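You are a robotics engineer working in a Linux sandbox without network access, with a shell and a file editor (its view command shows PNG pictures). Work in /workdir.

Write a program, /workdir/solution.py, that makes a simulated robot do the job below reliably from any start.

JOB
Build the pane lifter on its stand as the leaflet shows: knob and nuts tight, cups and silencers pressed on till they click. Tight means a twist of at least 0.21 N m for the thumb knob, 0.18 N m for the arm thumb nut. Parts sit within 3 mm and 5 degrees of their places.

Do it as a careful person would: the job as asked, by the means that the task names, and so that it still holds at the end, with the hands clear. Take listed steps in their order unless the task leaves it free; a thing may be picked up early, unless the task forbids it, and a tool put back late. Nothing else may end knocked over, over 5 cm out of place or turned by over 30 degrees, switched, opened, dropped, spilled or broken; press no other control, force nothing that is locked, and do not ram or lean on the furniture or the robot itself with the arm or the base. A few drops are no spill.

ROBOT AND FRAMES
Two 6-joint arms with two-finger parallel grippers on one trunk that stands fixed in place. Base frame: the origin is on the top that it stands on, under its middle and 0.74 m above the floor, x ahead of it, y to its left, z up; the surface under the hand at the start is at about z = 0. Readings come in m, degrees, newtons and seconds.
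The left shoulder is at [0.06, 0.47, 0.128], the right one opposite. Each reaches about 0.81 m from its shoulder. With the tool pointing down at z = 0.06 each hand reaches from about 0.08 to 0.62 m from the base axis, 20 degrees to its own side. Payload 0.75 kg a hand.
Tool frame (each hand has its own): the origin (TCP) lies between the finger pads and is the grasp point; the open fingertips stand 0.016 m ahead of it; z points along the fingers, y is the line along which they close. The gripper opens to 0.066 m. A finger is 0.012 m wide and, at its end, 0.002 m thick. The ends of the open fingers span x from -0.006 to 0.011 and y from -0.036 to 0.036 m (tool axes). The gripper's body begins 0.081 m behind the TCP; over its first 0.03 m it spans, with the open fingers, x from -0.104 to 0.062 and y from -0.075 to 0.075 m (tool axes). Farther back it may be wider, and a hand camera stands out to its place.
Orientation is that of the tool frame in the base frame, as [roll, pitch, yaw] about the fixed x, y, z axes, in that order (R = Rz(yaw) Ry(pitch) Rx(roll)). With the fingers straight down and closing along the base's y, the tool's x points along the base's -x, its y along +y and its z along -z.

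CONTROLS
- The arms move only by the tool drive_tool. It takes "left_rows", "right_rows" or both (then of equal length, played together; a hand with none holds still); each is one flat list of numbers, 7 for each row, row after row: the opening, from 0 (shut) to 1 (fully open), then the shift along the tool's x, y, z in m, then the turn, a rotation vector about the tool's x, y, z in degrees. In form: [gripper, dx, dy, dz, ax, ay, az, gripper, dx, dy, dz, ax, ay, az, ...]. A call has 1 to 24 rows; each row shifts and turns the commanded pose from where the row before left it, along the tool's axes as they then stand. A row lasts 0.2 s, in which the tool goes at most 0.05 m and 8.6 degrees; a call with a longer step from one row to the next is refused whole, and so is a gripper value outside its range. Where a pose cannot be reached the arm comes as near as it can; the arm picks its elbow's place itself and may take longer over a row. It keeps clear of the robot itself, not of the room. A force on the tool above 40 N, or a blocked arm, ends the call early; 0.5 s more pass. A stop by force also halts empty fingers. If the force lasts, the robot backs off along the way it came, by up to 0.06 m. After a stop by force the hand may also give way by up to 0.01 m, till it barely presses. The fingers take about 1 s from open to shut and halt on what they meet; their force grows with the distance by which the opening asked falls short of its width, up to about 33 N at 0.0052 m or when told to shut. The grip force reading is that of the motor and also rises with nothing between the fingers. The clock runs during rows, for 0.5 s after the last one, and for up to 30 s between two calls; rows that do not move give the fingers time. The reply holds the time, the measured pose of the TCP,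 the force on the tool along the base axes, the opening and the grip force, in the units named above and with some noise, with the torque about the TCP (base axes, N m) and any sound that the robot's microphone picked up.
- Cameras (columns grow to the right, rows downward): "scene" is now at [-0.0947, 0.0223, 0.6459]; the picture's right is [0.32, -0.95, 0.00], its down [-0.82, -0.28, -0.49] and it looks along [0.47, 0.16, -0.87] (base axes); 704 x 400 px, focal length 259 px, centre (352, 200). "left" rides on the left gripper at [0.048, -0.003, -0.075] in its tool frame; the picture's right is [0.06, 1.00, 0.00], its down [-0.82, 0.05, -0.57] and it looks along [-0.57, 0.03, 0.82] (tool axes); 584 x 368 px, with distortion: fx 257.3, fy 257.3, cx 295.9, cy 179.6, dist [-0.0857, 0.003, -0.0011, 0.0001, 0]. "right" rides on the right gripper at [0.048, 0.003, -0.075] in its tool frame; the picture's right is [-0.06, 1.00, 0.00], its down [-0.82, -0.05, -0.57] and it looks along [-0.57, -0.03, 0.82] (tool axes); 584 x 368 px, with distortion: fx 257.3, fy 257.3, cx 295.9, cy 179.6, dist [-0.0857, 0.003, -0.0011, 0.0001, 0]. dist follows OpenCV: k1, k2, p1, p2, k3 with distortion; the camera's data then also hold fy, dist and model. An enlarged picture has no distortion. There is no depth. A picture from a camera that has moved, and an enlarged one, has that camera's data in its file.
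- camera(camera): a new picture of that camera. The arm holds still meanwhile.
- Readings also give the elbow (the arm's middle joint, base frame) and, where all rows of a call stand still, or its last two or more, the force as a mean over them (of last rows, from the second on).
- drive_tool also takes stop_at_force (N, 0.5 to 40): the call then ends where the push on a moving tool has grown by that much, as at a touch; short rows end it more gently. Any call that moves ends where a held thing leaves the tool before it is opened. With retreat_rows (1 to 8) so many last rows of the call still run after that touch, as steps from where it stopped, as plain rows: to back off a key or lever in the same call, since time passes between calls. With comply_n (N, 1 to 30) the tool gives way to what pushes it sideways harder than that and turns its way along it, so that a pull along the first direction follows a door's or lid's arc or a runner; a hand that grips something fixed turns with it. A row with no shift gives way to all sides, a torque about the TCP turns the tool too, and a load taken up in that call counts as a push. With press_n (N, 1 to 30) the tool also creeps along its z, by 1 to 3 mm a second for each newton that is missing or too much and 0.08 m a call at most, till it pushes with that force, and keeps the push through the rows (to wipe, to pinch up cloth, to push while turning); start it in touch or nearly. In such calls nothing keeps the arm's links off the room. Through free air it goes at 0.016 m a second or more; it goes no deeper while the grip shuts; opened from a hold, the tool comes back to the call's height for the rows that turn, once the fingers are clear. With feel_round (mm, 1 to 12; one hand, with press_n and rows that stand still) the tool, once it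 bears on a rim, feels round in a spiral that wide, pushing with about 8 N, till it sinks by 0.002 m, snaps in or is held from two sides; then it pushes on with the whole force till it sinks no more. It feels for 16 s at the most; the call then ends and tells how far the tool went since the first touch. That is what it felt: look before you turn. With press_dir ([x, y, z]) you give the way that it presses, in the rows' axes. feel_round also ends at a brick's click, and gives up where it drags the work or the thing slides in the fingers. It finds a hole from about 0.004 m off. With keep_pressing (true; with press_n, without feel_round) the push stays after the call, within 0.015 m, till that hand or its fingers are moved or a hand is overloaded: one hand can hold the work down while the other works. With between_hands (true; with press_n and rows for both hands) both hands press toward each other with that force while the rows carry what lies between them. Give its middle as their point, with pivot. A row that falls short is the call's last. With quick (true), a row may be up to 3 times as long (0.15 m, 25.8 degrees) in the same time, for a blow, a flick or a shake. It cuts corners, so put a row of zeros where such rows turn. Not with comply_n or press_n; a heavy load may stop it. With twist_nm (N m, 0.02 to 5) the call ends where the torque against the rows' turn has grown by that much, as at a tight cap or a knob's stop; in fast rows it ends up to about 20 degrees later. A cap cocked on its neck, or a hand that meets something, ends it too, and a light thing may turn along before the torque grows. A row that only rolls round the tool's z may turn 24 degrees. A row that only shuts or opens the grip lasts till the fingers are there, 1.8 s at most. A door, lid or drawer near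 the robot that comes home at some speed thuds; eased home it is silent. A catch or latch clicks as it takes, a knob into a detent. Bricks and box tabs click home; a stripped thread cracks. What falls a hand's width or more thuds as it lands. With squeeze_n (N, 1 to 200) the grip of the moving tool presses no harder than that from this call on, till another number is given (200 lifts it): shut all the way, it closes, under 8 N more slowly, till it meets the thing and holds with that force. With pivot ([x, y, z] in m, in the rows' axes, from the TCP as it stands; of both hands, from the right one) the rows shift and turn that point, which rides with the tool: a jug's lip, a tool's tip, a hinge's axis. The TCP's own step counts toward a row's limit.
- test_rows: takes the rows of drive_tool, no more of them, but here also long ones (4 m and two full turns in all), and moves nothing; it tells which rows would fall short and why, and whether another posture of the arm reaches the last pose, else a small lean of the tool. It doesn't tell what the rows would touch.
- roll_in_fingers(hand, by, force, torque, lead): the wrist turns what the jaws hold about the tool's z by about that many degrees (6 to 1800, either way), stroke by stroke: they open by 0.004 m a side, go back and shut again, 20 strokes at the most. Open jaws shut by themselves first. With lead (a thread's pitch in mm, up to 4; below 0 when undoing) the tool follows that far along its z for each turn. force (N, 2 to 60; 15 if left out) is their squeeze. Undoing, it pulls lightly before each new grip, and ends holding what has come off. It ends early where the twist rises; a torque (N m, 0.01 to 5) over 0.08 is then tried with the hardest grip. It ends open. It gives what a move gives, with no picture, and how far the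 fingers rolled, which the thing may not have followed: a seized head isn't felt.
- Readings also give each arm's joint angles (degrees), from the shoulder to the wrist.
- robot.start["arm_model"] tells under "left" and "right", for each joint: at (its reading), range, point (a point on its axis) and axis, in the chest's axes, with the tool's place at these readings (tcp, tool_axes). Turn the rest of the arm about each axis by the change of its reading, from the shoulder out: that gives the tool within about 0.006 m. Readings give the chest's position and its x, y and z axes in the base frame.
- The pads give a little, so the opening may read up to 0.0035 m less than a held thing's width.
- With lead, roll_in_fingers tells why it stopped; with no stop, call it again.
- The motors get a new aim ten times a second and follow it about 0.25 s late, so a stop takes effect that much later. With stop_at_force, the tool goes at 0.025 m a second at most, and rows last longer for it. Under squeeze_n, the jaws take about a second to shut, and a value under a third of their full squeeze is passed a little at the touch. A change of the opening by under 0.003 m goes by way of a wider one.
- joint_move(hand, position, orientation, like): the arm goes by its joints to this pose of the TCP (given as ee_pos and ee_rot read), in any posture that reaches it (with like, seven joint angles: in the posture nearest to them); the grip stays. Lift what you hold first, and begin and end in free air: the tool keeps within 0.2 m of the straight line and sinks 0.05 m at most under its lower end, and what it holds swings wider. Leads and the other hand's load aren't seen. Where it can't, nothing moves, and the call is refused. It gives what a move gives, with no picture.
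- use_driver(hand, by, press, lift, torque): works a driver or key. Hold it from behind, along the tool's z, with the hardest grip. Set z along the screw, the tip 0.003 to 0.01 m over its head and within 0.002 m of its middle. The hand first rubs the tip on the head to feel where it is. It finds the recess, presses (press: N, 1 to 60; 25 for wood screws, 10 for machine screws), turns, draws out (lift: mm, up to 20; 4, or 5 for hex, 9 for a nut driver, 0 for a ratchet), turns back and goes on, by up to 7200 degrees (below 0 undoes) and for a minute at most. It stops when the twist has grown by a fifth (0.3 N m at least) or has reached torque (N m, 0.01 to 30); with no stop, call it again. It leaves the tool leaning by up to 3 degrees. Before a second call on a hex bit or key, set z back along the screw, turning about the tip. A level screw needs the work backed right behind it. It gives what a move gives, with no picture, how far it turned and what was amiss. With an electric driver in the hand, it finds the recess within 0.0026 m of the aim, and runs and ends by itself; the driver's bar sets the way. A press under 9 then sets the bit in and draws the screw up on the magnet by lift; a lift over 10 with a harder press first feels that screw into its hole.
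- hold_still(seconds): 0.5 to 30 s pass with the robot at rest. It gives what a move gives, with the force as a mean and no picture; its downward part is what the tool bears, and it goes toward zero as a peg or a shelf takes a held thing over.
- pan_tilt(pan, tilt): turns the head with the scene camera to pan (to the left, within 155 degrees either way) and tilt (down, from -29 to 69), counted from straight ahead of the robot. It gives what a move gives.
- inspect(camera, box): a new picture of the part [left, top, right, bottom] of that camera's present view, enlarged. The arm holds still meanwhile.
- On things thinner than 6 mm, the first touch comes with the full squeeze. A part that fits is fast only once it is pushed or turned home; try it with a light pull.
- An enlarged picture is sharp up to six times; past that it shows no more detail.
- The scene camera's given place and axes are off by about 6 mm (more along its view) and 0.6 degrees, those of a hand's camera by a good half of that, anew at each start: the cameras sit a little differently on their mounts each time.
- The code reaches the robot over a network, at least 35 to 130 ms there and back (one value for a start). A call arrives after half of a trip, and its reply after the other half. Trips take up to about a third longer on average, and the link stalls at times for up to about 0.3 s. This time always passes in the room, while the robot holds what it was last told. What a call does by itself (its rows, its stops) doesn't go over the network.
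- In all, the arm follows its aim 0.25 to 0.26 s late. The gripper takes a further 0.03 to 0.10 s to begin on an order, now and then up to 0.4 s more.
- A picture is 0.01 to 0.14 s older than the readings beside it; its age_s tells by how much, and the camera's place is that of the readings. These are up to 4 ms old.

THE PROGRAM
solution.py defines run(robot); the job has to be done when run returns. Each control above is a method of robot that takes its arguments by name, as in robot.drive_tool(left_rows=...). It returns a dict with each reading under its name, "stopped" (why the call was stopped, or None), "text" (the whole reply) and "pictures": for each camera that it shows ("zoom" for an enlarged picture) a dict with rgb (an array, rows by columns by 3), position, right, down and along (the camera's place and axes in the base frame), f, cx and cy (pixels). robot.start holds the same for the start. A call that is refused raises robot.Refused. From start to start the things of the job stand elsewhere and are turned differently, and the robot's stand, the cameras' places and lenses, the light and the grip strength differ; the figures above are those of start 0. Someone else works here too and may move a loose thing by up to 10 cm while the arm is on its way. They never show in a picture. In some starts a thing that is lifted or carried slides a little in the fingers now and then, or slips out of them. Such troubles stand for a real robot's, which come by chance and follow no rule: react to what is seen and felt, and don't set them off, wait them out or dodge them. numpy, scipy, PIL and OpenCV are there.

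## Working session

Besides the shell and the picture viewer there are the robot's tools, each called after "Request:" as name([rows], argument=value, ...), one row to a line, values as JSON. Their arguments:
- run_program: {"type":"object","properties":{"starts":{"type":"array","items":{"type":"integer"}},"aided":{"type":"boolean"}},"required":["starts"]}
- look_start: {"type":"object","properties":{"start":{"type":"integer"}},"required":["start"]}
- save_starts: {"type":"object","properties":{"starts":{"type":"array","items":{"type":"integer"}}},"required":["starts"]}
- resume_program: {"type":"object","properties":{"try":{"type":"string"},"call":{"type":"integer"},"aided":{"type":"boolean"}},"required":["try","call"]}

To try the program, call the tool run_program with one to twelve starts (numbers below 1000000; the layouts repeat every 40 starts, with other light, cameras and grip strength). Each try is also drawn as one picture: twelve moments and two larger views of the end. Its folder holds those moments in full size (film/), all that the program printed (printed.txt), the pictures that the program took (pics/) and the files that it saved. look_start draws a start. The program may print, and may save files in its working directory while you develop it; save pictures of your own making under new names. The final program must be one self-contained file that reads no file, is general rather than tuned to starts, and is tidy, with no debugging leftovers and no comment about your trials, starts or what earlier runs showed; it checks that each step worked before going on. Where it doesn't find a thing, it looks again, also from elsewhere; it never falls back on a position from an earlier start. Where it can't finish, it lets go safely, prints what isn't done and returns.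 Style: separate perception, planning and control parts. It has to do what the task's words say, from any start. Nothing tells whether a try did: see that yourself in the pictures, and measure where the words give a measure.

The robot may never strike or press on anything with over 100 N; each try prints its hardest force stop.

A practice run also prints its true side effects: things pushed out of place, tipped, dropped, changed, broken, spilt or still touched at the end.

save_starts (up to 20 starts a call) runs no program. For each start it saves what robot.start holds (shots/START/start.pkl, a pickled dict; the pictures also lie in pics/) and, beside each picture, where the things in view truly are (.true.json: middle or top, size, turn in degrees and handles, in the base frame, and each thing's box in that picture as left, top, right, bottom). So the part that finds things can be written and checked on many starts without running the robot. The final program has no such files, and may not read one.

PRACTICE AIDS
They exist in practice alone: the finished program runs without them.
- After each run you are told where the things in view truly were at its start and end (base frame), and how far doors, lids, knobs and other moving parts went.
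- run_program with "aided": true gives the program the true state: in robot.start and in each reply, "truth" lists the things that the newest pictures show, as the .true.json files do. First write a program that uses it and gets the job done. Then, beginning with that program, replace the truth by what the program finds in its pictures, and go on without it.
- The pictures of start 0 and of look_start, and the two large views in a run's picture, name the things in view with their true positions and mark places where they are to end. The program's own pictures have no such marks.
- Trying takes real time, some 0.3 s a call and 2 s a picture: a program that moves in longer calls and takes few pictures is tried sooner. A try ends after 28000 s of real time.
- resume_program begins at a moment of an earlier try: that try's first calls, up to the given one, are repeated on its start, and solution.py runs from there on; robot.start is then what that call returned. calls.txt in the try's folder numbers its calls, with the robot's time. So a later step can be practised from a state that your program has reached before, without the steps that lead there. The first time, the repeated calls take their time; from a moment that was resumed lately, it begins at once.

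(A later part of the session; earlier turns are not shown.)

```bash
cd /workdir; cat parts/d_world.py
```

```text
# ======================================================================================
# Perception: where everything is
# ======================================================================================

class Node:
    """A frame whose pose on its parent is known only roughly."""

    size = 6

    def __init__(self, parent, local):
        self.parent, self.local = parent, local

    def pose(self):
        return self.local if self.parent is None else self.parent.pose() @ self.local

    def twists(self):
        """How the frame moves, in the base frame, with each of its unknowns."""
        return adjoint(self.pose())

    def correct(self, step):
        self.local = self.local @ nudge(step)


class Joints(Node):
    """An arm's joints: each truly stands off its reading by an offset, and gives way under the arm's weight."""

    size = 12

    def __init__(self, parent, linkage, readings):
        super().__init__(parent, None)
        self.linkage, self.errors = linkage, np.zeros(12)
        self.set(readings)

    def set(self, readings):
        self.readings, self.load = readings, self.linkage.weight(readings)
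        self.correct(0)

    def hidden(self, load):
        return self.errors[:6] + self.errors[6:] * load

    def correct(self, step):
        self.errors += step
        self.local, self.points, self.axes = self.linkage.chain(self.readings + self.hidden(self.load))

    def twists(self):
        twists = adjoint(self.parent.pose()) @ np.r_[np.cross(self.points, self.axes).T, self.axes.T]
        return np.c_[twists, twists * self.load]


class Body(Node):
    """A thing. Its state is loose, held, mounted, fixed or robot."""

    def __init__(self, kind, parent, local, state, rest="upright"):
        super().__init__(parent, local)
        self.kind, self.state, self.rest = kind, state, rest
        self.score = self.detail = 0.0      # how well it was recognised, and in how many pixels to the metre

    def middle(self):
        return apply(self.pose(), self.kind.middle)

    def grip_point(self):
        return apply(self.pose(), self.kind.grip_point)


class Estimate:
    """An extended Kalman filter over the unknowns of all nodes."""

    MODEL_ERROR = scatter(0.15, 0.15)

    def __init__(self):
        self.priors, self.spans, self.covariance = {}, {}, np.zeros((0, 0))

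    def add(self, node, covariance):
        count = len(self.covariance)
        self.priors[node], self.spans[node] = covariance, slice(count, count + node.size)
        self.covariance = np.pad(self.covariance, (0, node.size))
        self.loosen(node, covariance)
        return node

    def remove(self, node):
        span, start = self.spans.pop(node), 0
        del self.priors[node]
        self.covariance = np.delete(np.delete(self.covariance, span, 0), span, 1)
        for other in self.spans:
            self.spans[other], start = slice(start, start + other.size), start + other.size

    def loosen(self, node, covariance, keep=1.0):
        span = self.spans[node]
        self.covariance[span] *= keep
        self.covariance[:, span] *= keep
        self.covariance[span, span] += covariance

    def restart(self):
        """Keeps the present values, but with the first uncertainty."""
        for node, covariance in self.priors.items():
            self.loosen(node, covariance, keep=0.0)

    def expect(self, body, camera):
        """The body's pose as the camera should see it, its covariance, and its slopes by the unknowns."""
        slopes = np.zeros((6, len(self.covariance)))
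        for node, sign in ((body, 1), (camera, -1)):
            while node is not None:
                slopes[:, self.spans[node]] += sign * node.twists()
                node = node.parent
        slopes = adjoint(inverse(body.pose())) @ slopes
        return inverse(camera.pose()) @ body.pose(), slopes @ self.covariance @ slopes.T + self.MODEL_ERROR, slopes

    def update(self, body, camera, match):
        expected, covariance, slopes = self.expect(body, camera)
        prior = np.linalg.inv(covariance)
        after = np.linalg.inv(prior + match.information)
        gain = self.covariance @ slopes.T @ prior
        step = gain @ after @ (match.pull + match.information @ difference(expected, match.pose))
        goal = expected @ nudge(slopes @ step)
        for _ in range(2):
            for node, span in self.spans.items():
                node.correct(step[span])
            step = gain @ difference(inverse(camera.pose()) @ body.pose(), goal)
        self.covariance -= gain @ (covariance - after) @ gain.T
        self.covariance = (self.covariance + self.covariance.T) / 2


class Arm:
    """What is known of one arm. Joint angles are always those that the robot reads."""

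    SWAY = scatter(0.35, 0.12)      # what the model of the joints leaves unexplained in any one posture

    def __init__(self, side, start, estimate):
        self.side, self.estimate = side, estimate
        self.linkage = Linkage(start["arm_model"][side], np.array(start["chest position"]))
        tool = self.read_pose(start)
        self.mount = inverse(tool) @ camera_pose(start["pictures"][side])
        self.width = start[side + "_gripper_width"]
        self.held = None
        self.pictured = self.linkage.inverse(tool)
        errors = np.diag(np.radians([2.0] * 6 + [0, 0.1, 0.1, 0.3, 0.3, 0]) ** 2)
        self.base = estimate.add(Node(None, np.eye(4)), scatter(4, 0.3, self.linkage.shoulder))
        self.joints = estimate.add(Joints(self.base, self.linkage, self.pictured), errors)
        self.sway = estimate.add(Node(self.joints, np.eye(4)), self.SWAY)
        self.camera = estimate.add(Node(self.sway, self.mount), scatter(3, 0.4))
        self.fingers = estimate.add(Node(self.sway, np.eye(4)), scatter(0.8, 0.2))

    def read_pose(self, reply):
        axes = Rotation.from_euler("xyz", reply[self.side + "_ee_rot"], degrees=True).as_matrix()
        return frame(reply[self.side + "_ee_pos"], axes)

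    def take(self, reply):
        """Takes over the readings of a reply. The pose is read more finely than the joints, so it is preferred."""
        coarse = self.linkage.from_readings(reply[self.side + "_joint angles"])
        fine = self.linkage.inverse(self.read_pose(reply))
        self.joints.set(fine if fine is not None and np.abs(fine - coarse).max() < 2 * DEGREE else coarse)
        self.width = reply[self.side + "_gripper_width"]

    def aim(self, given_pose):
        """Makes ready for a picture of the hand's camera."""
        joints = self.linkage.inverse(given_pose @ inverse(self.mount))
        if joints is not None and np.abs(joints - self.joints.readings).max() < 90 * DEGREE:
            self.joints.set(joints)
        keep = 0.95 * math.exp(-np.linalg.norm(self.joints.readings - self.pictured) / 0.6)
        self.estimate.loosen(self.sway, (1 - keep ** 2) * self.SWAY, keep)
        self.sway.local = nudge(keep * difference(np.eye(4), self.sway.local))
        self.pictured = self.joints.readings

    @property
    def readings(self):
        return self.joints.readings

    def finger_shape(self):
        return finger_shape(round(self.width, 4))

    def tool(self, joints=None):
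        """Where the fingers truly are, now or at other joint angles."""
        if joints is None:
            return self.fingers.pose()
        true = joints + self.joints.hidden(self.linkage.weight(joints))
        return self.base.local @ self.linkage.forward(true) @ self.sway.local @ self.fingers.local

    def joints_for(self, tool):
        """The joint angles that put the fingers at a pose, or None."""
        true = self.linkage.inverse(inverse(self.base.local) @ tool @ inverse(self.sway.local @ self.fingers.local))
        return None if true is None else true - self.joints.hidden(self.linkage.weight(true))


class World:
    """The arms, the cameras and the things, as all pictures so far show them."""

    GOOD = 0.5                       # the least share of a thing's edges that a picture has to show
    ON_TABLE = ((60, 60, 0.1), (0.1, 0.1, 15))

    def __init__(self, start):
        self.estimate = Estimate()
        self.arms = {side: Arm(side, start, self.estimate) for side in ("left", "right")}
        self.head = self.estimate.add(Node(None, np.eye(4)), scatter(0.5, 0.05))
        self.scene = self.estimate.add(Node(self.head, np.eye(4)), scatter(np.array([6, 6, 10]), 0.7))
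        self.bodies, self.history = [], []
        self.add(Body(POLE, None, np.eye(4), "robot"), np.zeros((6, 6)))
        for arm in self.arms.values():
            self.add(Body(ARM_BASE, None, flat(*arm.linkage.shoulder[:2]), "robot"), np.zeros((6, 6)))

    def add(self, body, covariance):
        self.bodies.append(body)
        return self.estimate.add(body, covariance)

    def forget(self, body):
        for child in [other for other in self.bodies if other.parent is body]:
            self.forget(child)
        for arm in self.arms.values():
            arm.held = None if arm.held is body else arm.held
        self.bodies.remove(body)
        self.estimate.remove(body)

    def move(self, body, parent, local, state, covariance):
        """Puts a body on another parent; what was known of its place no longer counts."""
        body.parent, body.local, body.state = parent, local, state
        self.estimate.loosen(body, covariance, keep=0.0)
        for arm in self.arms.values():
            arm.held = body if parent is arm.fingers else None if arm.held is body else arm.held

    def unsettle(self, body):
        """Allows that a loose thing has been pushed a little, or lies askew."""
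        self.estimate.loosen(body, scatter(4, 7, body.kind.middle))
        body.detail = 0.0

    def things(self, kind=None, state=None):
        return [body for body in self.bodies if kind in (None, body.kind) and state in (None, body.state)]

    def within_reach(self, point):
        spans = [np.linalg.norm(point[:2] - arm.linkage.shoulder[:2]) for arm in self.arms.values()]
        return min(spans) < 0.74 and point[0] > -0.2

    def aim(self, given_pose, arm):
        """The camera node for a picture of an arm's camera, or of the scene camera."""
        if arm is not None:
            arm.aim(given_pose)
            return arm.camera
        self.head.local = given_pose
        self.estimate.loosen(self.head, self.estimate.priors[self.head], keep=0.0)
        return self.scene

    def screens(self, arm, without=()):
        """What may hide anything from the camera of an arm, or from the scene camera, as (shape, pose, margin)."""
        to_camera = inverse((arm.camera if arm else self.scene).pose())
        screens = [(arm.finger_shape(), to_camera @ arm.tool(), 0.8 * MM)] if arm else []
        return screens + [(body.kind.shape, to_camera @ body.pose(), 1.0 * MM if body.state == "held" else -0.4 * MM)
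                          for body in self.bodies if body not in without]

    def observe(self, view, arm=None):
        """Corrects the estimate by a picture. Returns the match of each body that it shows."""
        camera = self.aim(view.given_pose, arm)
        found = {}
        if arm and arm.held is None and arm.width > 25 * MM:
            match = Matcher(view, arm.finger_shape()).fit(*self.estimate.expect(arm.fingers, camera)[:2])
            if match and match.quality > 0.6:
                self.estimate.update(arm.fingers, camera, match)
                found[arm.fingers] = match
        for body in self.in_sight(view, arm, camera):
            matcher = Matcher(view, body.kind.shape, self.screens(arm, [body]))
            expected, covariance, _ = self.estimate.expect(body, camera)
            match = matcher.fit(expected, covariance)
            if self.is_shown(matcher, body.kind, match):
                self.estimate.update(body, camera, match)
                found[body] = match
            elif body.state == "loose" and self.is_gone(matcher, body.kind, match, expected, covariance):
                self.forget(body)
        if self.history is not None:
            self.history.append((view.given_pose, arm, arm and arm.readings, found))
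        return found

    def in_sight(self, view, arm, camera):
        """The bodies that are worth a fit, those that fill most of the picture first."""
        to_camera, sizes = inverse(camera.pose()), {}
        for body in self.bodies:
            points = apply(to_camera @ body.pose(), body.kind.core)
            size = body.kind.radius * view.focal / np.linalg.norm(points.mean(0)) * view.contains(points).mean()
            if body.state == "held":
                size = 1000 * (arm is not None and body is arm.held)
            if body.state != "robot" and body.kind is not LEAFLET and size > 7:
                sizes[body] = size
        return sorted(sizes, key=lambda body: -sizes[body])

    def is_shown(self, matcher, kind, match):
        if match is None or match.quality < self.GOOD:
            return False
        share = matcher.share(matcher.view.colours[kind.colour], match.pose, kind.core)
        return share is None or share > (0.4 if match.quality < 0.7 else 0.1)

    def is_gone(self, matcher, kind, match, expected, covariance):
        """Whether the picture plainly shows bare table where a thing should be."""
        large = kind.radius * matcher.view.focal > 11 * np.linalg.norm(expected[:3, 3])
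        known = np.trace(covariance[:2, :2]) < (kind.radius / 2) ** 2
        bare = (matcher.share(matcher.view.table, expected, kind.core) or 0) > 0.8
        return large and known and bare and match is not None and match.quality < 0.3

    def discover(self, view, arm=None, kinds=KINDS):
        """Adds the things that an observed picture newly shows, and names anew the small ones that it shows better."""
        camera = arm.camera if arm else self.scene

        def detail(point):
            return view.focal / np.linalg.norm(point - camera.pose()[:3, 3])

        doubtful = [body for body in self.things(state="loose")
                    if body.kind.is_round and detail(body.middle()) > 1.25 * body.detail]
        finder = Finder(view, camera.pose(), self.screens(arm, doubtful))
        kinds = [kind for kind in kinds if kind.count or not self.things(kind)]
        for sighting in filter(None, [finder.find_leaflet()] if kinds == [LEAFLET] else finder.find(kinds, self.within_reach)):
            kind, body = sighting.kind, None
            middle = apply(sighting.pose, kind.middle)
            for other in doubtful:
                if other in self.bodies and np.linalg.norm(other.middle() - middle) < 0.8 * max(kind.radius, other.kind.radius):
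                    if (other.kind, other.rest) == (kind, sighting.rest):
                        body = other
                    else:
                        self.forget(other)
            if body is None:
                body = Body(kind, None, sighting.pose, "loose" if kind.count else "fixed", sighting.rest)
                self.add(body, table_scatter(kind.rests[body.rest], *self.ON_TABLE))
                self.estimate.update(body, camera, sighting.match)
                if self.history is not None:
                    self.history[-1][3][body] = sighting.match
            body.score, body.detail = sighting.score, detail(middle)

    def settle(self):
        """Goes through the first pictures again, now that the arms' large errors are known."""
        for _ in range(2):
            self.estimate.restart()
            for given_pose, arm, readings, found in self.history:
                if arm:
                    arm.joints.set(readings)
                camera = self.aim(given_pose, arm)
                for body, match in found.items():
                    if body in self.estimate.spans:
                        self.estimate.update(body, camera, match)
        self.history = None
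```

```bash
cd /workdir; cat parts/e_plan.py
```

```text
# ======================================================================================
# Planning
# ======================================================================================

@dataclass(eq=False)
class Place:
    """Where a part belongs. Heights are counted up from its seat."""

    name: str
    kind: Kind
    base: "Place"                    # what bears the pegs or the port that it goes on
    local: np.ndarray
    entries: tuple = ()              # the heights at which it meets them
    thread: float = 0.0              # the height at which its thread begins
    twist: float = 0.0               # N m that make it tight
    clicks: bool = False
    body: Body = None

    def seat(self):
        return self.base.pose() @ self.local

    def pose(self):
        return self.body.pose() if self.body else self.seat()

    def misfit(self, body):
        """How far a body lies beside the seat and above it, and by what angle it is turned from it."""
        pose = inverse(self.seat()) @ body.pose()
        angle = max(tilt(pose), 0 if self.kind.is_round else abs(wrap(heading(pose), math.pi)))
        return np.hypot(*pose[:2, 3]), pose[2, 3], angle


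def leaflet_order():
    """The stand, and the places in the order of the leaflet's steps."""
    def place(name, kind, base, x, z, *entries, **traits):
        local = flat(x * MM, 0, z * MM, 0 if kind.is_round else math.pi / 2)
        return Place(name, kind, base, local, tuple(entry * MM for entry in entries), **traits)

    sides = {"left": 1, "right": -1}
    stand = Place("stand", STAND, None, np.eye(4))
    beam = place("main beam", BEAM, stand, 0, 50, 43, 17)
    ejector = place("ejector", EJECTOR, stand, 0, 62, 31, 5)
    knob = place("thumb knob", KNOB, stand, 0, 84, 9, thread=8 * MM, twist=0.21)
    arms = [place(f"{side} cross arm", CROSS_ARM, beam, way * STUD, 12, 24, 4) for side, way in sides.items()]
    nuts = [place(f"{side} thumb nut", NUT, beam, way * STUD, 24, 12, thread=5.5 * MM, twist=0.18)
            for side, way in sides.items()]
    silencers = [place(f"{side} silencer", SILENCER, ejector, way * PORT, 12.8, 9.2, clicks=True)
                 for side, way in sides.items()]
    posts = [(f"{end} {side}", arm, way * POST) for side, arm in zip(sides, arms) for end, way in (("far", -1), ("near", 1))]
    sleeves = [place(f"{name} sleeve", SLEEVE, arm, x, 15, 35) for name, arm, x in posts]
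    cups = [place(f"{name} cup", CUP, arm, x, 38.7, 11.3, clicks=True) for name, arm, x in posts]
    return stand, [beam, ejector, knob, *arms, *nuts, *silencers, *sleeves, *cups]


def downward(yaw, lean=0.0):
    """The axes of a tool that points down with its x away from a heading, then leans toward that heading."""
    return about_z(yaw) @ about_y(math.pi - lean)


def in_fingers(kind, pose):
    """A part's pose in the tool frame once the fingers have centred and squared it."""
    axes = about_y(math.atan2(pose[0, 2], pose[2, 2]))
    return frame(apply(pose, kind.grip_point) * (1, 0, 1) - axes @ kind.grip_point, axes)


def cheapest(candidates, price):
    """Of candidates (least cost, choice), the (cost, choice) that is cheapest with its further price added."""
    best = (math.inf, None)
    for least, choice in sorted(candidates, key=lambda candidate: candidate[0]):
        if least >= best[0] - 0.03:
            break
        cost = least + price(choice)
        if cost < best[0]:
            best = (cost, choice)
    return best


class Space:
    """Points on everything that stands in the way."""

    FAR, LINK_RADIUS = 30 * MM, 40 * MM

    def __init__(self, world, without=None, planned=()):
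        things = [(body.kind, body.pose()) for body in world.bodies if body is not without and body.state != "held"]
        things += [(place.kind, place.seat()) for place in planned if place.body is None]
        self.points = np.vstack([apply(pose, kind.skin) for kind, pose in things])
        self.high = self.points[self.points[:, 2] > 70 * MM]

    def around(self, shape, pose):
        return shape.distance(apply(inverse(pose), self.points), self.FAR)

    def clearance(self, arm, joints, tool, opening, load=None):
        """The room around the hand and the forearm, and around a load given as (kind, pose in the tool frame)."""
        shoulder, _, elbow, wrist = arm.linkage.chain(joints)[1][:4]
        room = min(self.around(finger_shape(opening), tool), self.around(GRIPPER_BODY, tool),
                   apply(tool, GRIPPER_BODY.corners)[:, 2].min())
        along = np.clip((self.high - wrist) @ (elbow - wrist) / arm.linkage.fore ** 2, 0, 0.8)
        gaps = np.linalg.norm(self.high - wrist - along[:, None] * (elbow - wrist), axis=1)
        room = min(room, gaps.min() - self.LINK_RADIUS)
        if load:
            shape, pose = load[0].shape, tool @ load[1]
            upper_arm = apply(inverse(pose), np.linspace(shoulder, elbow, 12))
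            room = min(room, self.around(shape, pose), shape.distance(upper_arm, 0.1) - self.LINK_RADIUS)
        return room


@dataclass
class Grasp:
    arm: Arm
    body: Body
    local: np.ndarray                # the tool's pose in the body's frame
    way: np.ndarray                  # the direction from which the hand comes


@dataclass
class Delivery:
    """Where a held part goes: into its place, spun about its axis, or else onto the table."""

    pose: np.ndarray
    place: Place = None
    spin: np.ndarray = None
    rest: str = "upright"


class Planner:
    """Chooses arms, grasps, places on the table and routes. Costs are in units of about one handover."""

    LEANS = np.radians([0, 15, -15, 30, -30, 45, -45])
    TURNS = np.radians(np.arange(0, 360, 15))
    GAP = 12 * MM                    # by so much the fingers open wider than a part
    HOVER = 45 * MM                  # the hand looks from so far above its goal
    STROKE = 158 * DEGREE            # screwing turns the last joint from minus this to this
    RANKS = {"upright": 0, "lying": 4, "edge": 4.5, "inverted": 8}      # what it costs to stand a part up from each rest

    def __init__(self, world, places):
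        self.world, self.places = world, places
        self.failures = {}           # body: the tool axes with which grasping it has failed

    def opening(self, kind):
        return round(kind.span + self.GAP, 3)

    def joints(self, arm, tool, reserve=0.0):
        """The joint angles for a pose, or None unless they keep clear of the arm's limits."""
        joints = arm.joints_for(tool)
        if not arm.linkage.allows(joints, (3 + 3 * reserve) * DEGREE) or joints[4] < (6 + 4 * reserve) * DEGREE:
            return None
        return joints if joints[2] - arm.linkage.crank > (14 + 4 * reserve) * DEGREE else None

    def eased(self, arm, tool, most=12, reserve=0.0):
        """The pose, leaned outward about the fingertips by as few degrees as bring it within reach; else None."""
        tip = apply(tool, UP * FINGERTIP)
        axis = unit(np.cross(tip - arm.linkage.shoulder, UP))
        for lean in np.arange(0, most + 0.1, 0.5) if arm.linkage.stretch(tool) > 0.95 else (0,):
            pose = turned(tool, turn(axis * lean * DEGREE), tip)
            if arm.linkage.stretch(pose) < 1.01 and self.joints(arm, pose, reserve) is not None:
                return pose
        return None

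    def near(self, arm, tool):
        """The pose, eased where it has to be."""
        pose = self.eased(arm, tool)
        return tool if pose is None else pose

    def strain(self, arm, tool, sight=1.0):
        """What a pose costs by its lean, by the arm's stretch and, as far as sight matters, by the camera's slant."""
        lean = math.acos(max(min(-tool[2, 2], 1), -1)) / DEGREE
        slant = math.acos(max(min(-tool[2, :3] @ arm.mount[:3, 2], 1), -1)) / DEGREE
        stretch = arm.linkage.stretch(tool)
        if lean > 52 or stretch > 1.03:
            return math.inf
        return 0.3 * (lean / 30) ** 2 + 0.4 * sight * (max(slant - 40, 0) / 25) ** 2 + 3 * max(stretch - 0.94, 0)

    def crowding(self, arm, space, tools, opening, load, reserve):
        """What it costs to pass through poses by how tight they are. The load counts from the second on."""
        room = math.inf
        for index, tool in enumerate(tools):
            if tool is None:
                return math.inf
            room = min(room, space.clearance(arm, arm.joints_for(tool), tool, opening, load if index else None))
            if room < (1 + reserve) * MM:
                return math.inf
        return 1.2 * max(1 - room / (12 * MM), 0) ** 2

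    def column(self, arm, tool, rises, reserve, way=UP, give=0):
        """Poses above one another. The lowest may be eased by `give` degrees, the higher ones by more."""
        return (self.eased(arm, shifted(tool, way * rise), give + rise / (6 * MM), reserve) for rise in rises)

    # Taking a part ---------------------------------------------------------------------

    def grasps(self, body):
        """All poses of the tool in which the fingers close level across the body."""
        kind, pose = body.kind, body.pose()
        if kind.is_round and abs(pose[2, 2]) > math.cos(25 * DEGREE):
            yaws = [yaw for yaw in self.TURNS if abs(about_z(yaw)[:, 1] @ pose[:3, 2]) < 0.1]
        else:
            along = pose[:3, 2 if kind.is_round else 0]
            yaws = math.atan2(along[1], along[0]) + np.array([0, math.pi])
        floor = apply(pose, kind.shape.corners)[:, 2].min()
        tips = np.array([[-4 * MM, 0, FINGERTIP], [11 * MM, 0, FINGERTIP]])
        for yaw in yaws:
            for lean in self.LEANS:
                axes = downward(yaw, lean)
                tool = frame(body.grip_point() - axes @ (kind.pad * MM, 0, FINGERTIP - kind.bite * MM), axes)
                yield shifted(tool, UP * max(floor + 2.5 * MM - apply(tool, tips)[:, 2].min(), 0))

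    def take(self, body, onward, planned=()):
        """The cheapest (cost, Grasp) for a body, given what it costs to go on with it: onward(arm, pose in fingers)."""
        space, kind, candidates = Space(self.world, body, planned), body.kind, []
        for tool in self.grasps(body):
            local = inverse(body.pose()) @ tool
            held = in_fingers(kind, inverse(local))
            repeats = sum(np.trace(axes.T @ tool[:3, :3]) > 2.75 for axes in self.failures.get(body, []))
            for arm in self.world.arms.values():
                cost = self.strain(arm, tool) + 0.7 * repeats
                if cost < math.inf:
                    candidates.append((cost + onward(arm, held), Grasp(arm, body, local, UP)))
                    if tool[2, 2] > -0.9:
                        slanted = unit(UP / 4 - tool[:3, 2])
                        candidates.append((candidates[-1][0] + 0.5, Grasp(arm, body, local, slanted)))

        return cheapest(candidates, lambda grasp: self.tightness(grasp, space, reserve=1))

    def tightness(self, grasp, space, reserve):
        """What a grasp costs by how little room the hand has on its way down and up."""
        kind, tool, held = grasp.body.kind, grasp.body.pose() @ grasp.local, inverse(grasp.local)
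        if GRIPPER_BODY.distance(apply(held, kind.skin), Space.FAR) < 6 * MM:
            return math.inf
        tools = self.column(grasp.arm, tool, (0, 0.012, 0.028, self.HOVER, 0.07), reserve, grasp.way, 1 - reserve)
        return self.crowding(grasp.arm, space, tools, self.opening(kind), (kind, held), reserve)

    def is_clear(self, grasp):
        return self.tightness(grasp, Space(self.world, grasp.body), reserve=0) < math.inf

    def fetch(self, place, bodies, aside=False):
        """The best Grasp of one of the bodies for a place, or to set one aside; None if there is none."""
        known = {}

        def onward(arm, held):
            key = (arm, round(math.atan2(held[0, 2], held[2, 2]) / (5 * DEGREE)))
            if key not in known:
                known[key] = self.deliver(arm, place, held, aside, reserve=1)[0]
            return known[key]

        def preference(cost, grasp):
            spans = [np.linalg.norm(grasp.body.grip_point() - arm.linkage.shoulder) for arm in self.world.arms.values()]
            return cost - 0.2 * max(spans) + 2 * max(1.25 - grasp.body.score, 0)

        options = [option for option in (self.take(body, onward) for body in bodies) if option[1]]
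        return min(options, key=lambda option: preference(*option))[1] if options else None

    def is_in_the_way(self, body):
        """Whether the parts mounted before it would leave the hand too little room to take a body."""
        last = max(index for index, place in enumerate(self.places) if place.kind is body.kind)
        gaps = [cKDTree(apply(place.seat(), place.kind.skin)).query(apply(body.pose(), body.kind.skin))[0].min()
                for place in self.places[:last] if place.body is None]
        if not 8 * MM < min(gaps, default=1) < 0.13:
            return min(gaps, default=1) <= 8 * MM
        later = self.take(body, lambda arm, held: 0, self.places[:last])[0]
        return later > 0.7 and later > self.take(body, lambda arm, held: 0)[0] + 0.3

    # Bringing it somewhere -------------------------------------------------------------

    def deliver(self, arm, place, held, aside=False, reserve=0):
        """The cheapest (cost, Delivery) for a part that the arm holds so."""
        direct = (math.inf, None) if aside else self.mounting(arm, place, held, reserve)
        if direct[0] < 1:
            return direct
        return min(direct, self.setting_down(arm, place, held, aside, reserve), key=lambda option: option[0])

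    def mounting(self, arm, place, held, reserve):
        space, seat, candidates = Space(self.world), place.seat(), []
        if place.twist and -held[2, 2] < math.cos(10 * DEGREE):
            return math.inf, None
        out = seat[:3, 3] - arm.linkage.shoulder
        for angle in self.TURNS if place.kind.is_round else (0, math.pi):
            spin = flat(0, 0, 0, angle)
            tool = seat @ spin @ inverse(held)
            cost = self.strain(arm, shifted(tool, UP * place.entries[0]), sight=2)
            if place.twist:          # the first stroke should be a whole one
                roll = wrap(math.atan2(out[1], out[0]) + math.pi - heading(tool))
                cost += max(abs(roll + self.STROKE) - 10 * DEGREE, 0) / (60 * DEGREE)
            else:                    # the camera should see what bears the part
                cost += 0.08 * (1 - tool[:2, 0] @ unit(place.base.pose()[:2, 3] - seat[:2, 3]))
            candidates.append((cost, Delivery(seat @ spin, place, spin)))

        def price(delivery):
            rises = (0, place.entries[0] / 2, place.entries[0], place.entries[0] + 0.02)
            tools = list(self.column(arm, delivery.pose @ inverse(held), rises, reserve, give=5 - reserve))
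            if any(tool is None for tool in tools):
                return math.inf
            bent = np.linalg.norm(difference(delivery.pose @ inverse(held), tools[2])[3:]) / DEGREE
            if bent > (6 if place.twist else 1.6) - reserve:
                return math.inf
            return 0.1 * bent + self.crowding(arm, space, tools, self.opening(place.kind), None, reserve) / 3

        return cheapest(candidates, price)

    def taker(self, place):
        """The arm that is best placed to mount a part."""
        return min(self.world.arms.values(), key=lambda arm: np.linalg.norm(place.seat()[:3, 3] - arm.linkage.shoulder))

    def setting_down(self, arm, place, held, aside, reserve):
        """The cheapest way onto the table, as upright as can be, for the arm that is to mount the part."""
        kind, space = place.kind, Space(self.world, planned=self.places if aside else ())
        spots = np.mgrid[0.08:0.52:0.02, -0.4:0.41:0.02].reshape(2, -1).T
        room = cKDTree(space.points[:, :2]).query(spots)[0] - kind.span / 2
        spans = [np.linalg.norm(spots - other.linkage.shoulder[:2], axis=1) for other in (arm, self.taker(place))]
        costs = np.maximum(1 - room / 0.06, 0) ** 2 + 0.3 * spans[0]
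        costs += (2 if aside else 10) * np.maximum(spans[1] - 0.53, 0) + 10 * np.maximum(0.28 - np.minimum(*spans), 0)
        fit = (room > 0.02) & (aside | (spans[1] < 0.66))
        candidates = []
        for rest, resting in kind.rests.items():
            for pose in [resting] + [resting @ flat(0, 0, 0, math.pi)] * (rest != "upright"):
                tool = pose @ inverse(held)
                if tool[2, 2] < -math.cos(52 * DEGREE) and abs(tool[2, 1]) < 0.2:
                    near = fit & (spans[0] < 0.575 + arm.linkage.hand * np.hypot(*tool[:2, 2]))
                    least = 1 + self.RANKS[rest] + self.strain(arm, shifted(tool, arm.linkage.shoulder), sight=0.2)
                    candidates += [(least + costs[index], (least, rest, spots[index], pose))
                                   for index in np.flatnonzero(near)[np.argsort(costs[near])][:40]]
        turns = {}

        def price(choice):
            least, rest, spot, pose = choice
            poses = [flat(*spot, 0, yaw) @ pose for yaw in self.TURNS[::2]]
            extras = [(1 + self.RANKS[rest] + self.strain(arm, pose @ inverse(held), sight=0.2) - least, pose) for pose in poses]
            cost, turns[id(choice)] = cheapest(extras, lambda pose: self.crowding(
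                arm, space, self.column(arm, pose @ inverse(held), (0, 0, 0.02, self.HOVER), reserve),
                self.opening(kind), (kind, held), reserve))
            return cost

        cost, choice = cheapest(candidates, price)
        return cost, choice and Delivery(turns[id(choice)], rest=choice[1])

    # Moving through free air -----------------------------------------------------------

    def at_radius(self, arm, tool, least, most):
        """The pose shifted toward or away from the arm's shoulder till it lies within these distances of it."""
        out = (tool[:3, 3] - arm.linkage.shoulder) * (1, 1, 0)
        return shifted(tool, unit(out) * np.clip(np.linalg.norm(out), least, most) - out)

    def within_reach(self, arm, tool):
        """The joint angles for a pose, or for the nearest that the arm reaches on the way to a middle distance."""
        middle = self.at_radius(arm, tool, 0.36, 0.36)[:3, 3] - tool[:3, 3]
        for share in np.linspace(0, 1, int(np.linalg.norm(middle) / 0.005) + 1):
            pose = self.eased(arm, shifted(tool, middle * share))
            if pose is not None:
                return arm.joints_for(pose)
        return None

    def line(self, arm, start, end):
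        """Joint angles along the straight line between two poses."""
        step = difference(start, end)
        count = math.ceil(max(np.linalg.norm(step[:3]) / 0.02, np.linalg.norm(step[3:]) / (7 * DEGREE), 1e-6))
        return [self.within_reach(arm, start @ nudge(step * (index + 1) / count)) for index in range(count)]

    def route(self, arm, goal):
        """The legs of the lowest clear route to a pose: up, across and down. None if there is none."""
        space, start = Space(self.world), arm.tool()
        load = arm.held and (arm.held.kind, arm.held.local)
        lowest = max(start[2, 3], goal[2, 3]) if np.linalg.norm(start[:3, 3] - goal[:3, 3]) < 0.15 else 0.08
        heights = [lowest] + [height for height in (0.12, 0.16, 0.19, 0.22, 0.26, 0.31) if height > lowest]
        best = (3 * MM, None)
        for height in heights:
            for radii in ((0, 1), (0.3, 0.46), (0.34, 0.36)):
                tops = [shifted(pose, UP * max(height - pose[2, 3], 0)) for pose in (start, goal)]
                across = self.crossing(arm, tops, radii, height)
                if across is None:
                    continue
                room = math.inf
                for joints in across[::-1]:
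                    room = min(room, space.clearance(arm, joints, arm.tool(joints), round(arm.width, 3), load))
                    if room <= best[0]:
                        break
                legs = [self.line(arm, start, tops[0]), across, self.line(arm, tops[1], goal)]
                if room > best[0] and all(joints is not None for leg in legs for joints in leg):
                    best = (room, [leg for leg in legs if len(leg) > 1 or leg is legs[2]])
                if best[0] > 18 * MM:
                    return best[1]
        return best[1]

    def crossing(self, arm, ends, radii, height):
        """Joint angles from one pose to the other, by the joints, no lower than a height and between two radii."""
        stations = [ends[0], *(self.at_radius(arm, end, *radii) for end in ends), ends[1]]
        stations = [self.within_reach(arm, station) for station in stations]
        if any(station is None for station in stations):
            return None
        path = stations[:1]
        for start, end in zip(stations, stations[1:]):
            change = difference(arm.tool(start), arm.tool(end))
            count = math.ceil(max(np.linalg.norm(change[:3]) / 0.033, np.abs(end - start).max() / (7 * DEGREE)))
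            for share in (np.arange(count) + 1) / max(count, 1):
                tool = arm.tool(start + share * (end - start))
                path.append(self.within_reach(arm, shifted(tool, UP * max(height - tool[2, 3], 0))))
        return None if any(joints is None for joints in path) else path

    def parking(self, arm):
        return frame(arm.linkage.shoulder * (1, 1, 0) + (0.26, 0, 0.3), downward(0))

    def viewpoint(self, arm, point, roll, distance=0.23):
        """A pose with a clear view of a point, the hand rolled by an angle from its usual stance, or None."""
        out = point - arm.linkage.shoulder
        space = Space(self.world)
        for lean in np.radians([0, 20] if np.hypot(*out[:2]) < 0.45 else [20, 0]):
            axes = downward(math.atan2(out[1], out[0]), lean) @ about_z(roll)
            joints = self.within_reach(arm, frame(point - axes @ (arm.mount[:3, 3] + (-distance / 3, 0, distance)), axes))
            if joints is not None and space.clearance(arm, joints, arm.tool(joints), FULL_OPENING) > 25 * MM:
                return arm.tool(joints)
        return None
```

```bash
cd /workdir; cat parts/f_control.py; cat dev/hook.py; cat dev/sub.py dev/ov.py dev/mont.py
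```

```text
# ======================================================================================
# Control
# ======================================================================================

class Setback(Exception):
    """A step did not go as planned and has to be tried anew."""


class Link:
    """The way to the robot. Every reply brings what is known of the arms up to date."""

    def __init__(self, robot, world):
        self.robot, self.world = robot, world
        self.sounds = []

    def move(self, control, **arguments):
        try:
            reply = getattr(self.robot, control)(**arguments)
        except self.robot.Refused as refusal:
            raise Setback(f"{control} was refused: {refusal}") from refusal
        for arm in self.world.arms.values():
            arm.take(reply)
        if reply.get("heard"):
            self.sounds.append(str(reply["heard"]))
        return reply

    def picture(self, camera, box=None):
        if box is None:
            return View(self.robot.camera(camera=camera)["pictures"][camera])
        return View(self.robot.inspect(camera=camera, box=[int(edge) for edge in box])["pictures"]["zoom"])


class Hand:
    """Moves one arm. Its joints sag and stick, so each is aimed past its goal by what it will stay behind."""

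    SAG = np.radians([0, -0.16, -0.15, 0, -0.3, 0])                # per N m of weight
    PLAY = np.radians([0.1, 0.2, 0.2, 0.08, 0.2, 0.17])
    PLAY_PER_LOAD = np.radians([0, 0.09, 0.085, 0, 0.05, 0])
    ROLL_STIFFNESS = 0.15 / DEGREE                                 # N m per radian that the roll joint stays behind
    STRIDE, SWING, SPIN = 40 * MM, 8 * DEGREE, 23 * DEGREE         # the most that one row shifts, turns and rolls

    def __init__(self, link, arm):
        self.link, self.arm, self.linkage = link, arm, arm.linkage
        self.aim = arm.readings.copy()
        self.aim_is_known = False
        self.opening = min(arm.width, FULL_OPENING)
        self.learned = np.zeros((2, 6))                            # further lead, going down and going up

    def lead(self, joints, ways):
        """The aim that brings the joints there, each coming the given way (from -1 to 1; 0 leaves it at ease)."""
        load = self.linkage.weight(joints)
        learned = self.learned.mean(0) + ways * (self.learned[1] - self.learned[0]) / 2
        return joints + self.SAG * load + ways * (self.PLAY + self.PLAY_PER_LOAD * np.abs(load)) + learned

    def checked(self, reply):
        if reply["stopped"]:
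            self.aim, self.aim_is_known = self.arm.readings.copy(), False
            raise Setback(f"the {self.arm.side} arm was stopped: {reply['stopped']}")

    def set_aim(self, aim):
        pose = self.linkage.forward(aim)
        reply = self.link.move("joint_move", hand=self.arm.side, position=pose[:3, 3].tolist(),
                               orientation=Rotation.from_matrix(pose[:3, :3]).as_euler("xyz", degrees=True).tolist(),
                               like=self.linkage.to_readings(aim))
        self.aim, self.aim_is_known = aim, True
        self.checked(reply)

    def relax(self):
        """Aims at where the arm stands, so that it presses on nothing."""
        self.set_aim(self.lead(self.arm.readings, 0))

    def drive(self, steps, **options):
        rows = [[self.opening / FULL_OPENING, *step[:3], *np.degrees(step[3:])] for step in steps]
        for first in range(0, len(rows), 24):
            numbers = np.ravel(rows[first:first + 24]).tolist()
            self.checked(self.link.move("drive_tool", **{self.arm.side + "_rows": numbers}, **options))

    def set_opening(self, opening):
        self.opening = min(opening, FULL_OPENING)
        self.drive([np.zeros(6)])

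    def follow(self, route):
        """Goes along a route of joint angles, a list of legs, and halts briefly between the legs."""
        if not self.aim_is_known:
            self.relax()
        steps, joints, pose = [], self.arm.readings, self.linkage.forward(self.aim)
        aim, ways = self.aim, np.zeros(6)
        for leg in route:
            for goal in leg:
                ways = np.clip(ways + (goal - joints) / (0.3 * DEGREE), -1, 1)
                joints, aim = goal, self.lead(goal, ways)
                end = self.linkage.forward(aim)
                step = difference(pose, end)
                count = math.ceil(max(np.linalg.norm(step[:3]) / self.STRIDE, np.linalg.norm(step[3:]) / self.SWING))
                for left in range(count, 0, -1):
                    steps.append(difference(pose, end) / left)
                    pose = pose @ nudge(steps[-1])
            steps.append(np.zeros(6))
        self.drive(steps[:-1])
        self.aim = aim
        if np.abs(self.arm.readings - joints).max() > 5 * DEGREE:
            self.aim, self.aim_is_known = self.arm.readings.copy(), False
            raise Setback(f"the {self.arm.side} arm fell short of its route")

    def step(self, tool, learn=True, push=0.0):
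        """One short move toward a pose of the fingers, pushing down with so many newtons. Returns what is left."""
        goal = self.arm.joints_for(tool)
        if not self.linkage.allows(goal):
            raise Setback(f"the {self.arm.side} arm cannot reach its goal")
        change = goal - self.arm.readings
        moving = np.abs(change) > 0.04 * DEGREE
        slack = self.lead(goal, 1) - self.lead(goal, 0)
        resting = np.clip((self.aim - self.arm.readings - self.lead(goal, 0) + goal) / slack, -0.6, 0.6)
        aim = self.lead(goal, np.where(moving, np.sign(change), resting))
        self.set_aim(aim - self.SAG * self.linkage.pushing(goal, push))
        if learn:
            gain = 0.6 if np.abs(change).max() < 3 * DEGREE else 0.2
            behind = np.clip(goal - self.arm.readings, -0.3 * DEGREE, 0.3 * DEGREE)
            self.learned += gain * behind * moving * np.array([change < 0, change > 0])
            self.learned = np.clip(self.learned, -0.8 * DEGREE, 0.8 * DEGREE)
            self.learned[0] = np.minimum(self.learned[0], self.learned[1] + 1.5 * self.PLAY)
        return tool[:3, 3] - self.arm.tool()[:3, 3]

    def reach(self, tool, aside=0.5 * MM, height=1 * MM, tries=5, learn=True):
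        """Brings the fingers to a pose nearby. It learns from what is left only in free air."""
        for _ in range(tries):
            left = self.step(tool, learn)
            if np.hypot(*left[:2]) < aside and abs(left[2]) < height:
                break
        return left

    def roll(self, angle, twist=None):
        """Turns the last joint alone to an angle. Returns False where a twist (N m) ended that early."""
        if not self.aim_is_known:
            self.relax()
        change = angle - self.aim[5]
        count = math.ceil(abs(change) / self.SPIN)
        try:
            self.drive([np.r_[np.zeros(5), change / count]] * count, **({"twist_nm": twist} if twist else {}))
        except Setback as setback:
            if twist and "torque" in str(setback):
                return False
            raise
        self.aim = np.r_[self.aim[:5], angle]
        return True

    def twist(self):
        """The torque with which the last joint turns what the fingers hold."""
        return (self.aim[5] - self.arm.readings[5] - self.PLAY[5]) * self.ROLL_STIFFNESS
import os, sys, time, pickle, traceback
np.set_printoptions(precision=1, suppress=True, linewidth=250)
_LOG = None; _N = [0, 0]; _JOB = [None]
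def _say(*a):
    _LOG.write(f"{_N[1]:.0f}s c{_N[0]} " + " ".join(str(x) for x in a) + "\n"); _LOG.flush()
class _Proxy:
    def __init__(s, robot): s.robot = robot; s.start = robot.start; s.Refused = robot.Refused
    def __getattr__(s, name):
        def call(**k):
            _N[0] += 1
            r = getattr(s.robot, name)(**k)
            _N[1] = r.get('time', _N[1]); s.last = r
            if r.get('heard'): _say('HEARD', r['heard'])
            if r.get('stopped'): _say('STOP', r['stopped'])
            return r
        return call
def _overlay(W, v, arm, found):
    im = v.rgb.copy(); cam = arm.camera if arm else W.scene; C = inverse(cam.pose())
    for b in W.in_sight(v, arm, cam)[:8]:
        u = Matcher(v, b.kind.shape, W.screens(arm, [b])).samples(C @ b.pose(), 5)[1]
        for x in u: im[int(x[1] + .5), int(x[0] + .5)] = (255, 0, 255) if b in found else (0, 255, 255)
    return im
def _wrap(cls, name, before=None, after=None):
    f = getattr(cls, name)
    def g(self, *a, **k):
        if before: before(self, *a, **k)
        r = f(self, *a, **k)
        if after: after(self, r, *a, **k)
        return r
    setattr(cls, name, g)
def _short(b): return b.kind.name.split()[-1][:3] + {'loose': '', 'held': '*', 'mounted': '^'}.get(b.state, '') if isinstance(b, Body) else 'F'
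def _held(arm):
    b = arm.held
    return f"held {apply(b.local, b.kind.grip_point) * 1000} {np.degrees(wrap(math.atan2(b.local[0, 2], b.local[2, 2]) - math.pi)):.1f} rx{np.degrees(b.local[1, 2]):.1f} w{arm.width * 1000:.1f}" if b else ''
def _obs(W, found, v, arm=None):
    _say(' look', arm.side[0] if arm else 's', ' '.join(f"{_short(b)}{m.quality:.2f}" for b, m in list(found.items())[:7]), _held(arm) if arm else '')
    cv2.imwrite(f'ov/{_N[0]:04d}.jpg', _overlay(W, v, arm, found)[..., ::-1], [cv2.IMWRITE_JPEG_QUALITY, 92])
def _mis(place, body):
    a, h, t = place.misfit(body); return f"aside {a * 1000:.1f} h {h * 1000:.1f} ang {np.degrees(t):.1f}"
_wrap(World, 'observe', after=_obs)
_wrap(World, 'add', after=lambda W, r, b, c: _LOG and b.state != 'robot' and _say(' add', b.kind.name, b.rest, b.middle()[:2] * 1000))
_wrap(World, 'forget', before=lambda W, b: _say(' forget', b.kind.name, b.state, b.middle() * 1000))
_wrap(Job, 'pick', before=lambda J, g: _say('PICK', g.body.kind.name, g.body.rest, g.arm.side, g.body.middle() * 1000, 'lean %.0f' % np.degrees(math.acos(np.clip(-(g.body.pose() @ g.local)[2, 2], -1, 1))), '' if g.way is UP else g.way, 'cpu %.0f' % time.process_time()))
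_wrap(Job, 'put_down', before=lambda J, a, d: _say('PUT', d.rest, d.pose[:2, 3] * 1000))
_wrap(Job, 'mount', before=lambda J, a, d: _say('MOUNT', d.place.name, a.side, d.pose[:3, 3] * 1000))
_wrap(Job, 'lower', after=lambda J, r, a, t, s, e, g: _say(' lower %.1f -> %.1f: %.1f' % (s * 1000, e * 1000, r * 1000), ' '.join(_STEPS[-14:]), 'F', _JOB[1].last[a.side + '_ft_force']), before=lambda *a: _STEPS.clear())
_wrap(Job, 'enter', after=lambda J, r, a, p, t, en, e: _say(' entered', _mis(p, a.held)))
_wrap(Job, 'press', after=lambda J, r, a, p, t: _say(' pressed', _mis(p, a.held), J.sounds))
_wrap(Job, 'tighten', after=lambda J, r, h, p: _say(' tighten', r, ' '.join(_TW)), before=lambda *a: _TW.clear())
_wrap(Job, 'regrip', after=lambda J, r, a, p: _say(' regrip w%.1f' % (a.width * 1000), apply(inverse(a.tool()), apply(p.seat(), p.kind.grip_point)) * 1000))
_wrap(Job, 'confirm', after=lambda J, r, a, p, b: _say('DONE', p.name, _mis(p, b)))
_STEPS = []; _TW = []
_wrap(Hand, 'step', after=lambda H, r, *a, **k: _STEPS.append('%.1f/%.1f' % (np.hypot(*r[:2]) * 1000, -r[2] * 1000)))
_wrap(Hand, 'reach', before=lambda *a, **k: _STEPS.clear(), after=lambda H, r, *a, **k: _say(' reach', ' '.join(_STEPS)))
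_wrap(Hand, 'roll', after=lambda H, r, *a, **k: _TW.append('%.0f:%.2f' % (np.degrees(H.arm.readings[5]), H.twist())))
_print = print
def print(*a):
    _say('##', *a); _print(f'{_N[1]:.0f}s c{_N[0]}', *a)
_run = run
def run(robot):
    global _LOG
    os.makedirs('ov', exist_ok=True); _LOG = open('log.txt', 'w'); _JOB.append(_Proxy(robot))
    try: _run(_JOB[1])
    except Exception: print(traceback.format_exc()[-900:])
    _print('cpu %.0f' % time.process_time())
def sub(p,*pairs):
    p='/workdir/parts/'+p; s=open(p).read()
    for a,b in zip(pairs[::2],pairs[1::2]):
        assert a in s,a
        s=s.replace(a,b)
    open(p,'w').write(s)
def between(p,a,b,new):
    p='/workdir/parts/'+p; s=open(p).read(); i=s.index(a); j=s.index(b,i) if b else len(s)
    open(p,'w').write(s[:i]+new+s[j:])
import sys,pickle,time,json,glob; sys.path.insert(0,'/workdir/dev')
from prog import *
from mont import mont
np.set_printoptions(precision=1,suppress=True,linewidth=200)
def overlay(W,v,arm=None,found=None,k=1):
    im=cv2.resize(v.rgb,None,fx=k,fy=k,interpolation=cv2.INTER_CUBIC); cam=arm.camera if arm else W.scene; C=inverse(cam.pose())
    items=[(b,Matcher(v,b.kind.shape,W.screens(arm,[b]))) for b in W.bodies]+([(arm.fingers,Matcher(v,arm.finger_shape()))] if arm else [])
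    for b,m in items:
        u=m.samples(C@b.pose(),4)[1]
        ok=found is None or b in found
        for x in u: im[int((x[1]+.5)*k),int((x[0]+.5)*k)]=(255,0,255) if ok else (0,255,255)
        if len(u) and isinstance(b,Body) and b.state!='robot':
            p=(u.mean(0)*k+[12,-8]).astype(int); t=b.kind.name.split()[-1][:3]+('' if b.rest=='upright' else '-'+b.rest[:2])+(' %.2f'%found[b].quality if found and b in found else '')
            cv2.putText(im,t,tuple(p.tolist()),cv2.FONT_HERSHEY_SIMPLEX,.35,(255,255,0),1)
    return im
NAMES={'main beam':BEAM,'vacuum ejector':EJECTOR,'cross arm':CROSS_ARM,'buffer sleeve':SLEEVE,'thumb knob':KNOB,'arm thumb nut':NUT,'exhaust silencer':SILENCER,'bellows suction cup':CUP}
def score(W,truth):
    out=[]; used=set(); errs=[]
    for t in truth:
        k=NAMES.get(t['name'])
        if k is None: continue
        c=np.array(t['centre']); bs=[b for b in W.things(state='loose') if np.linalg.norm((b.middle()-c)[:2])<.025]
        if not bs: out.append(f"miss {k.name} {c[:2]*1000}"); continue
        b=min(bs,key=lambda b:np.linalg.norm(b.middle()-c)); used.add(b)
        if b.kind is not k or (b.rest!='upright')!=(t['tilt']>30): out.append(f"wrong {k.name}->{b.kind.name},{b.rest} {b.score:.2f} {c[:2]*1000}")
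        else: errs.append(np.linalg.norm((b.middle()-c)[:2])*1000)
    out+=[f'false {b.kind.name},{b.rest} {b.score:.2f} {b.middle()[:2]*1000}' for b in W.things(state='loose') if b not in used]
    return f'n{len(errs)} err {np.mean(errs):.1f}/{np.max(errs):.1f} minscore {min(b.score for b in used):.2f} '+'; '.join(out)
import sys
from PIL import Image, ImageDraw
def mont(ims,cols,out,scale=1.0,labels=None):
    ims=[Image.open(i) if isinstance(i,str) else Image.fromarray(i) for i in ims]
    w=int(max(i.width for i in ims)*scale);h=int(max(i.height for i in ims)*scale)
    W=Image.new('RGB',(w*cols,h*((len(ims)+cols-1)//cols)))
    for k,i in enumerate(ims):
        i=i.convert('RGB').resize((int(i.width*scale),int(i.height*scale)),Image.LANCZOS)
        if labels: ImageDraw.Draw(i).text((3,3),str(labels[k]),fill=(255,255,0))
        W.paste(i,((k%cols)*w,(k//cols)*h))
    W.save(out)
if __name__=='__main__':
    fs=sys.argv[4:]
    mont(fs,int(sys.argv[1]),sys.argv[3],float(sys.argv[2]),[f.split('/')[-1] for f in fs])
```

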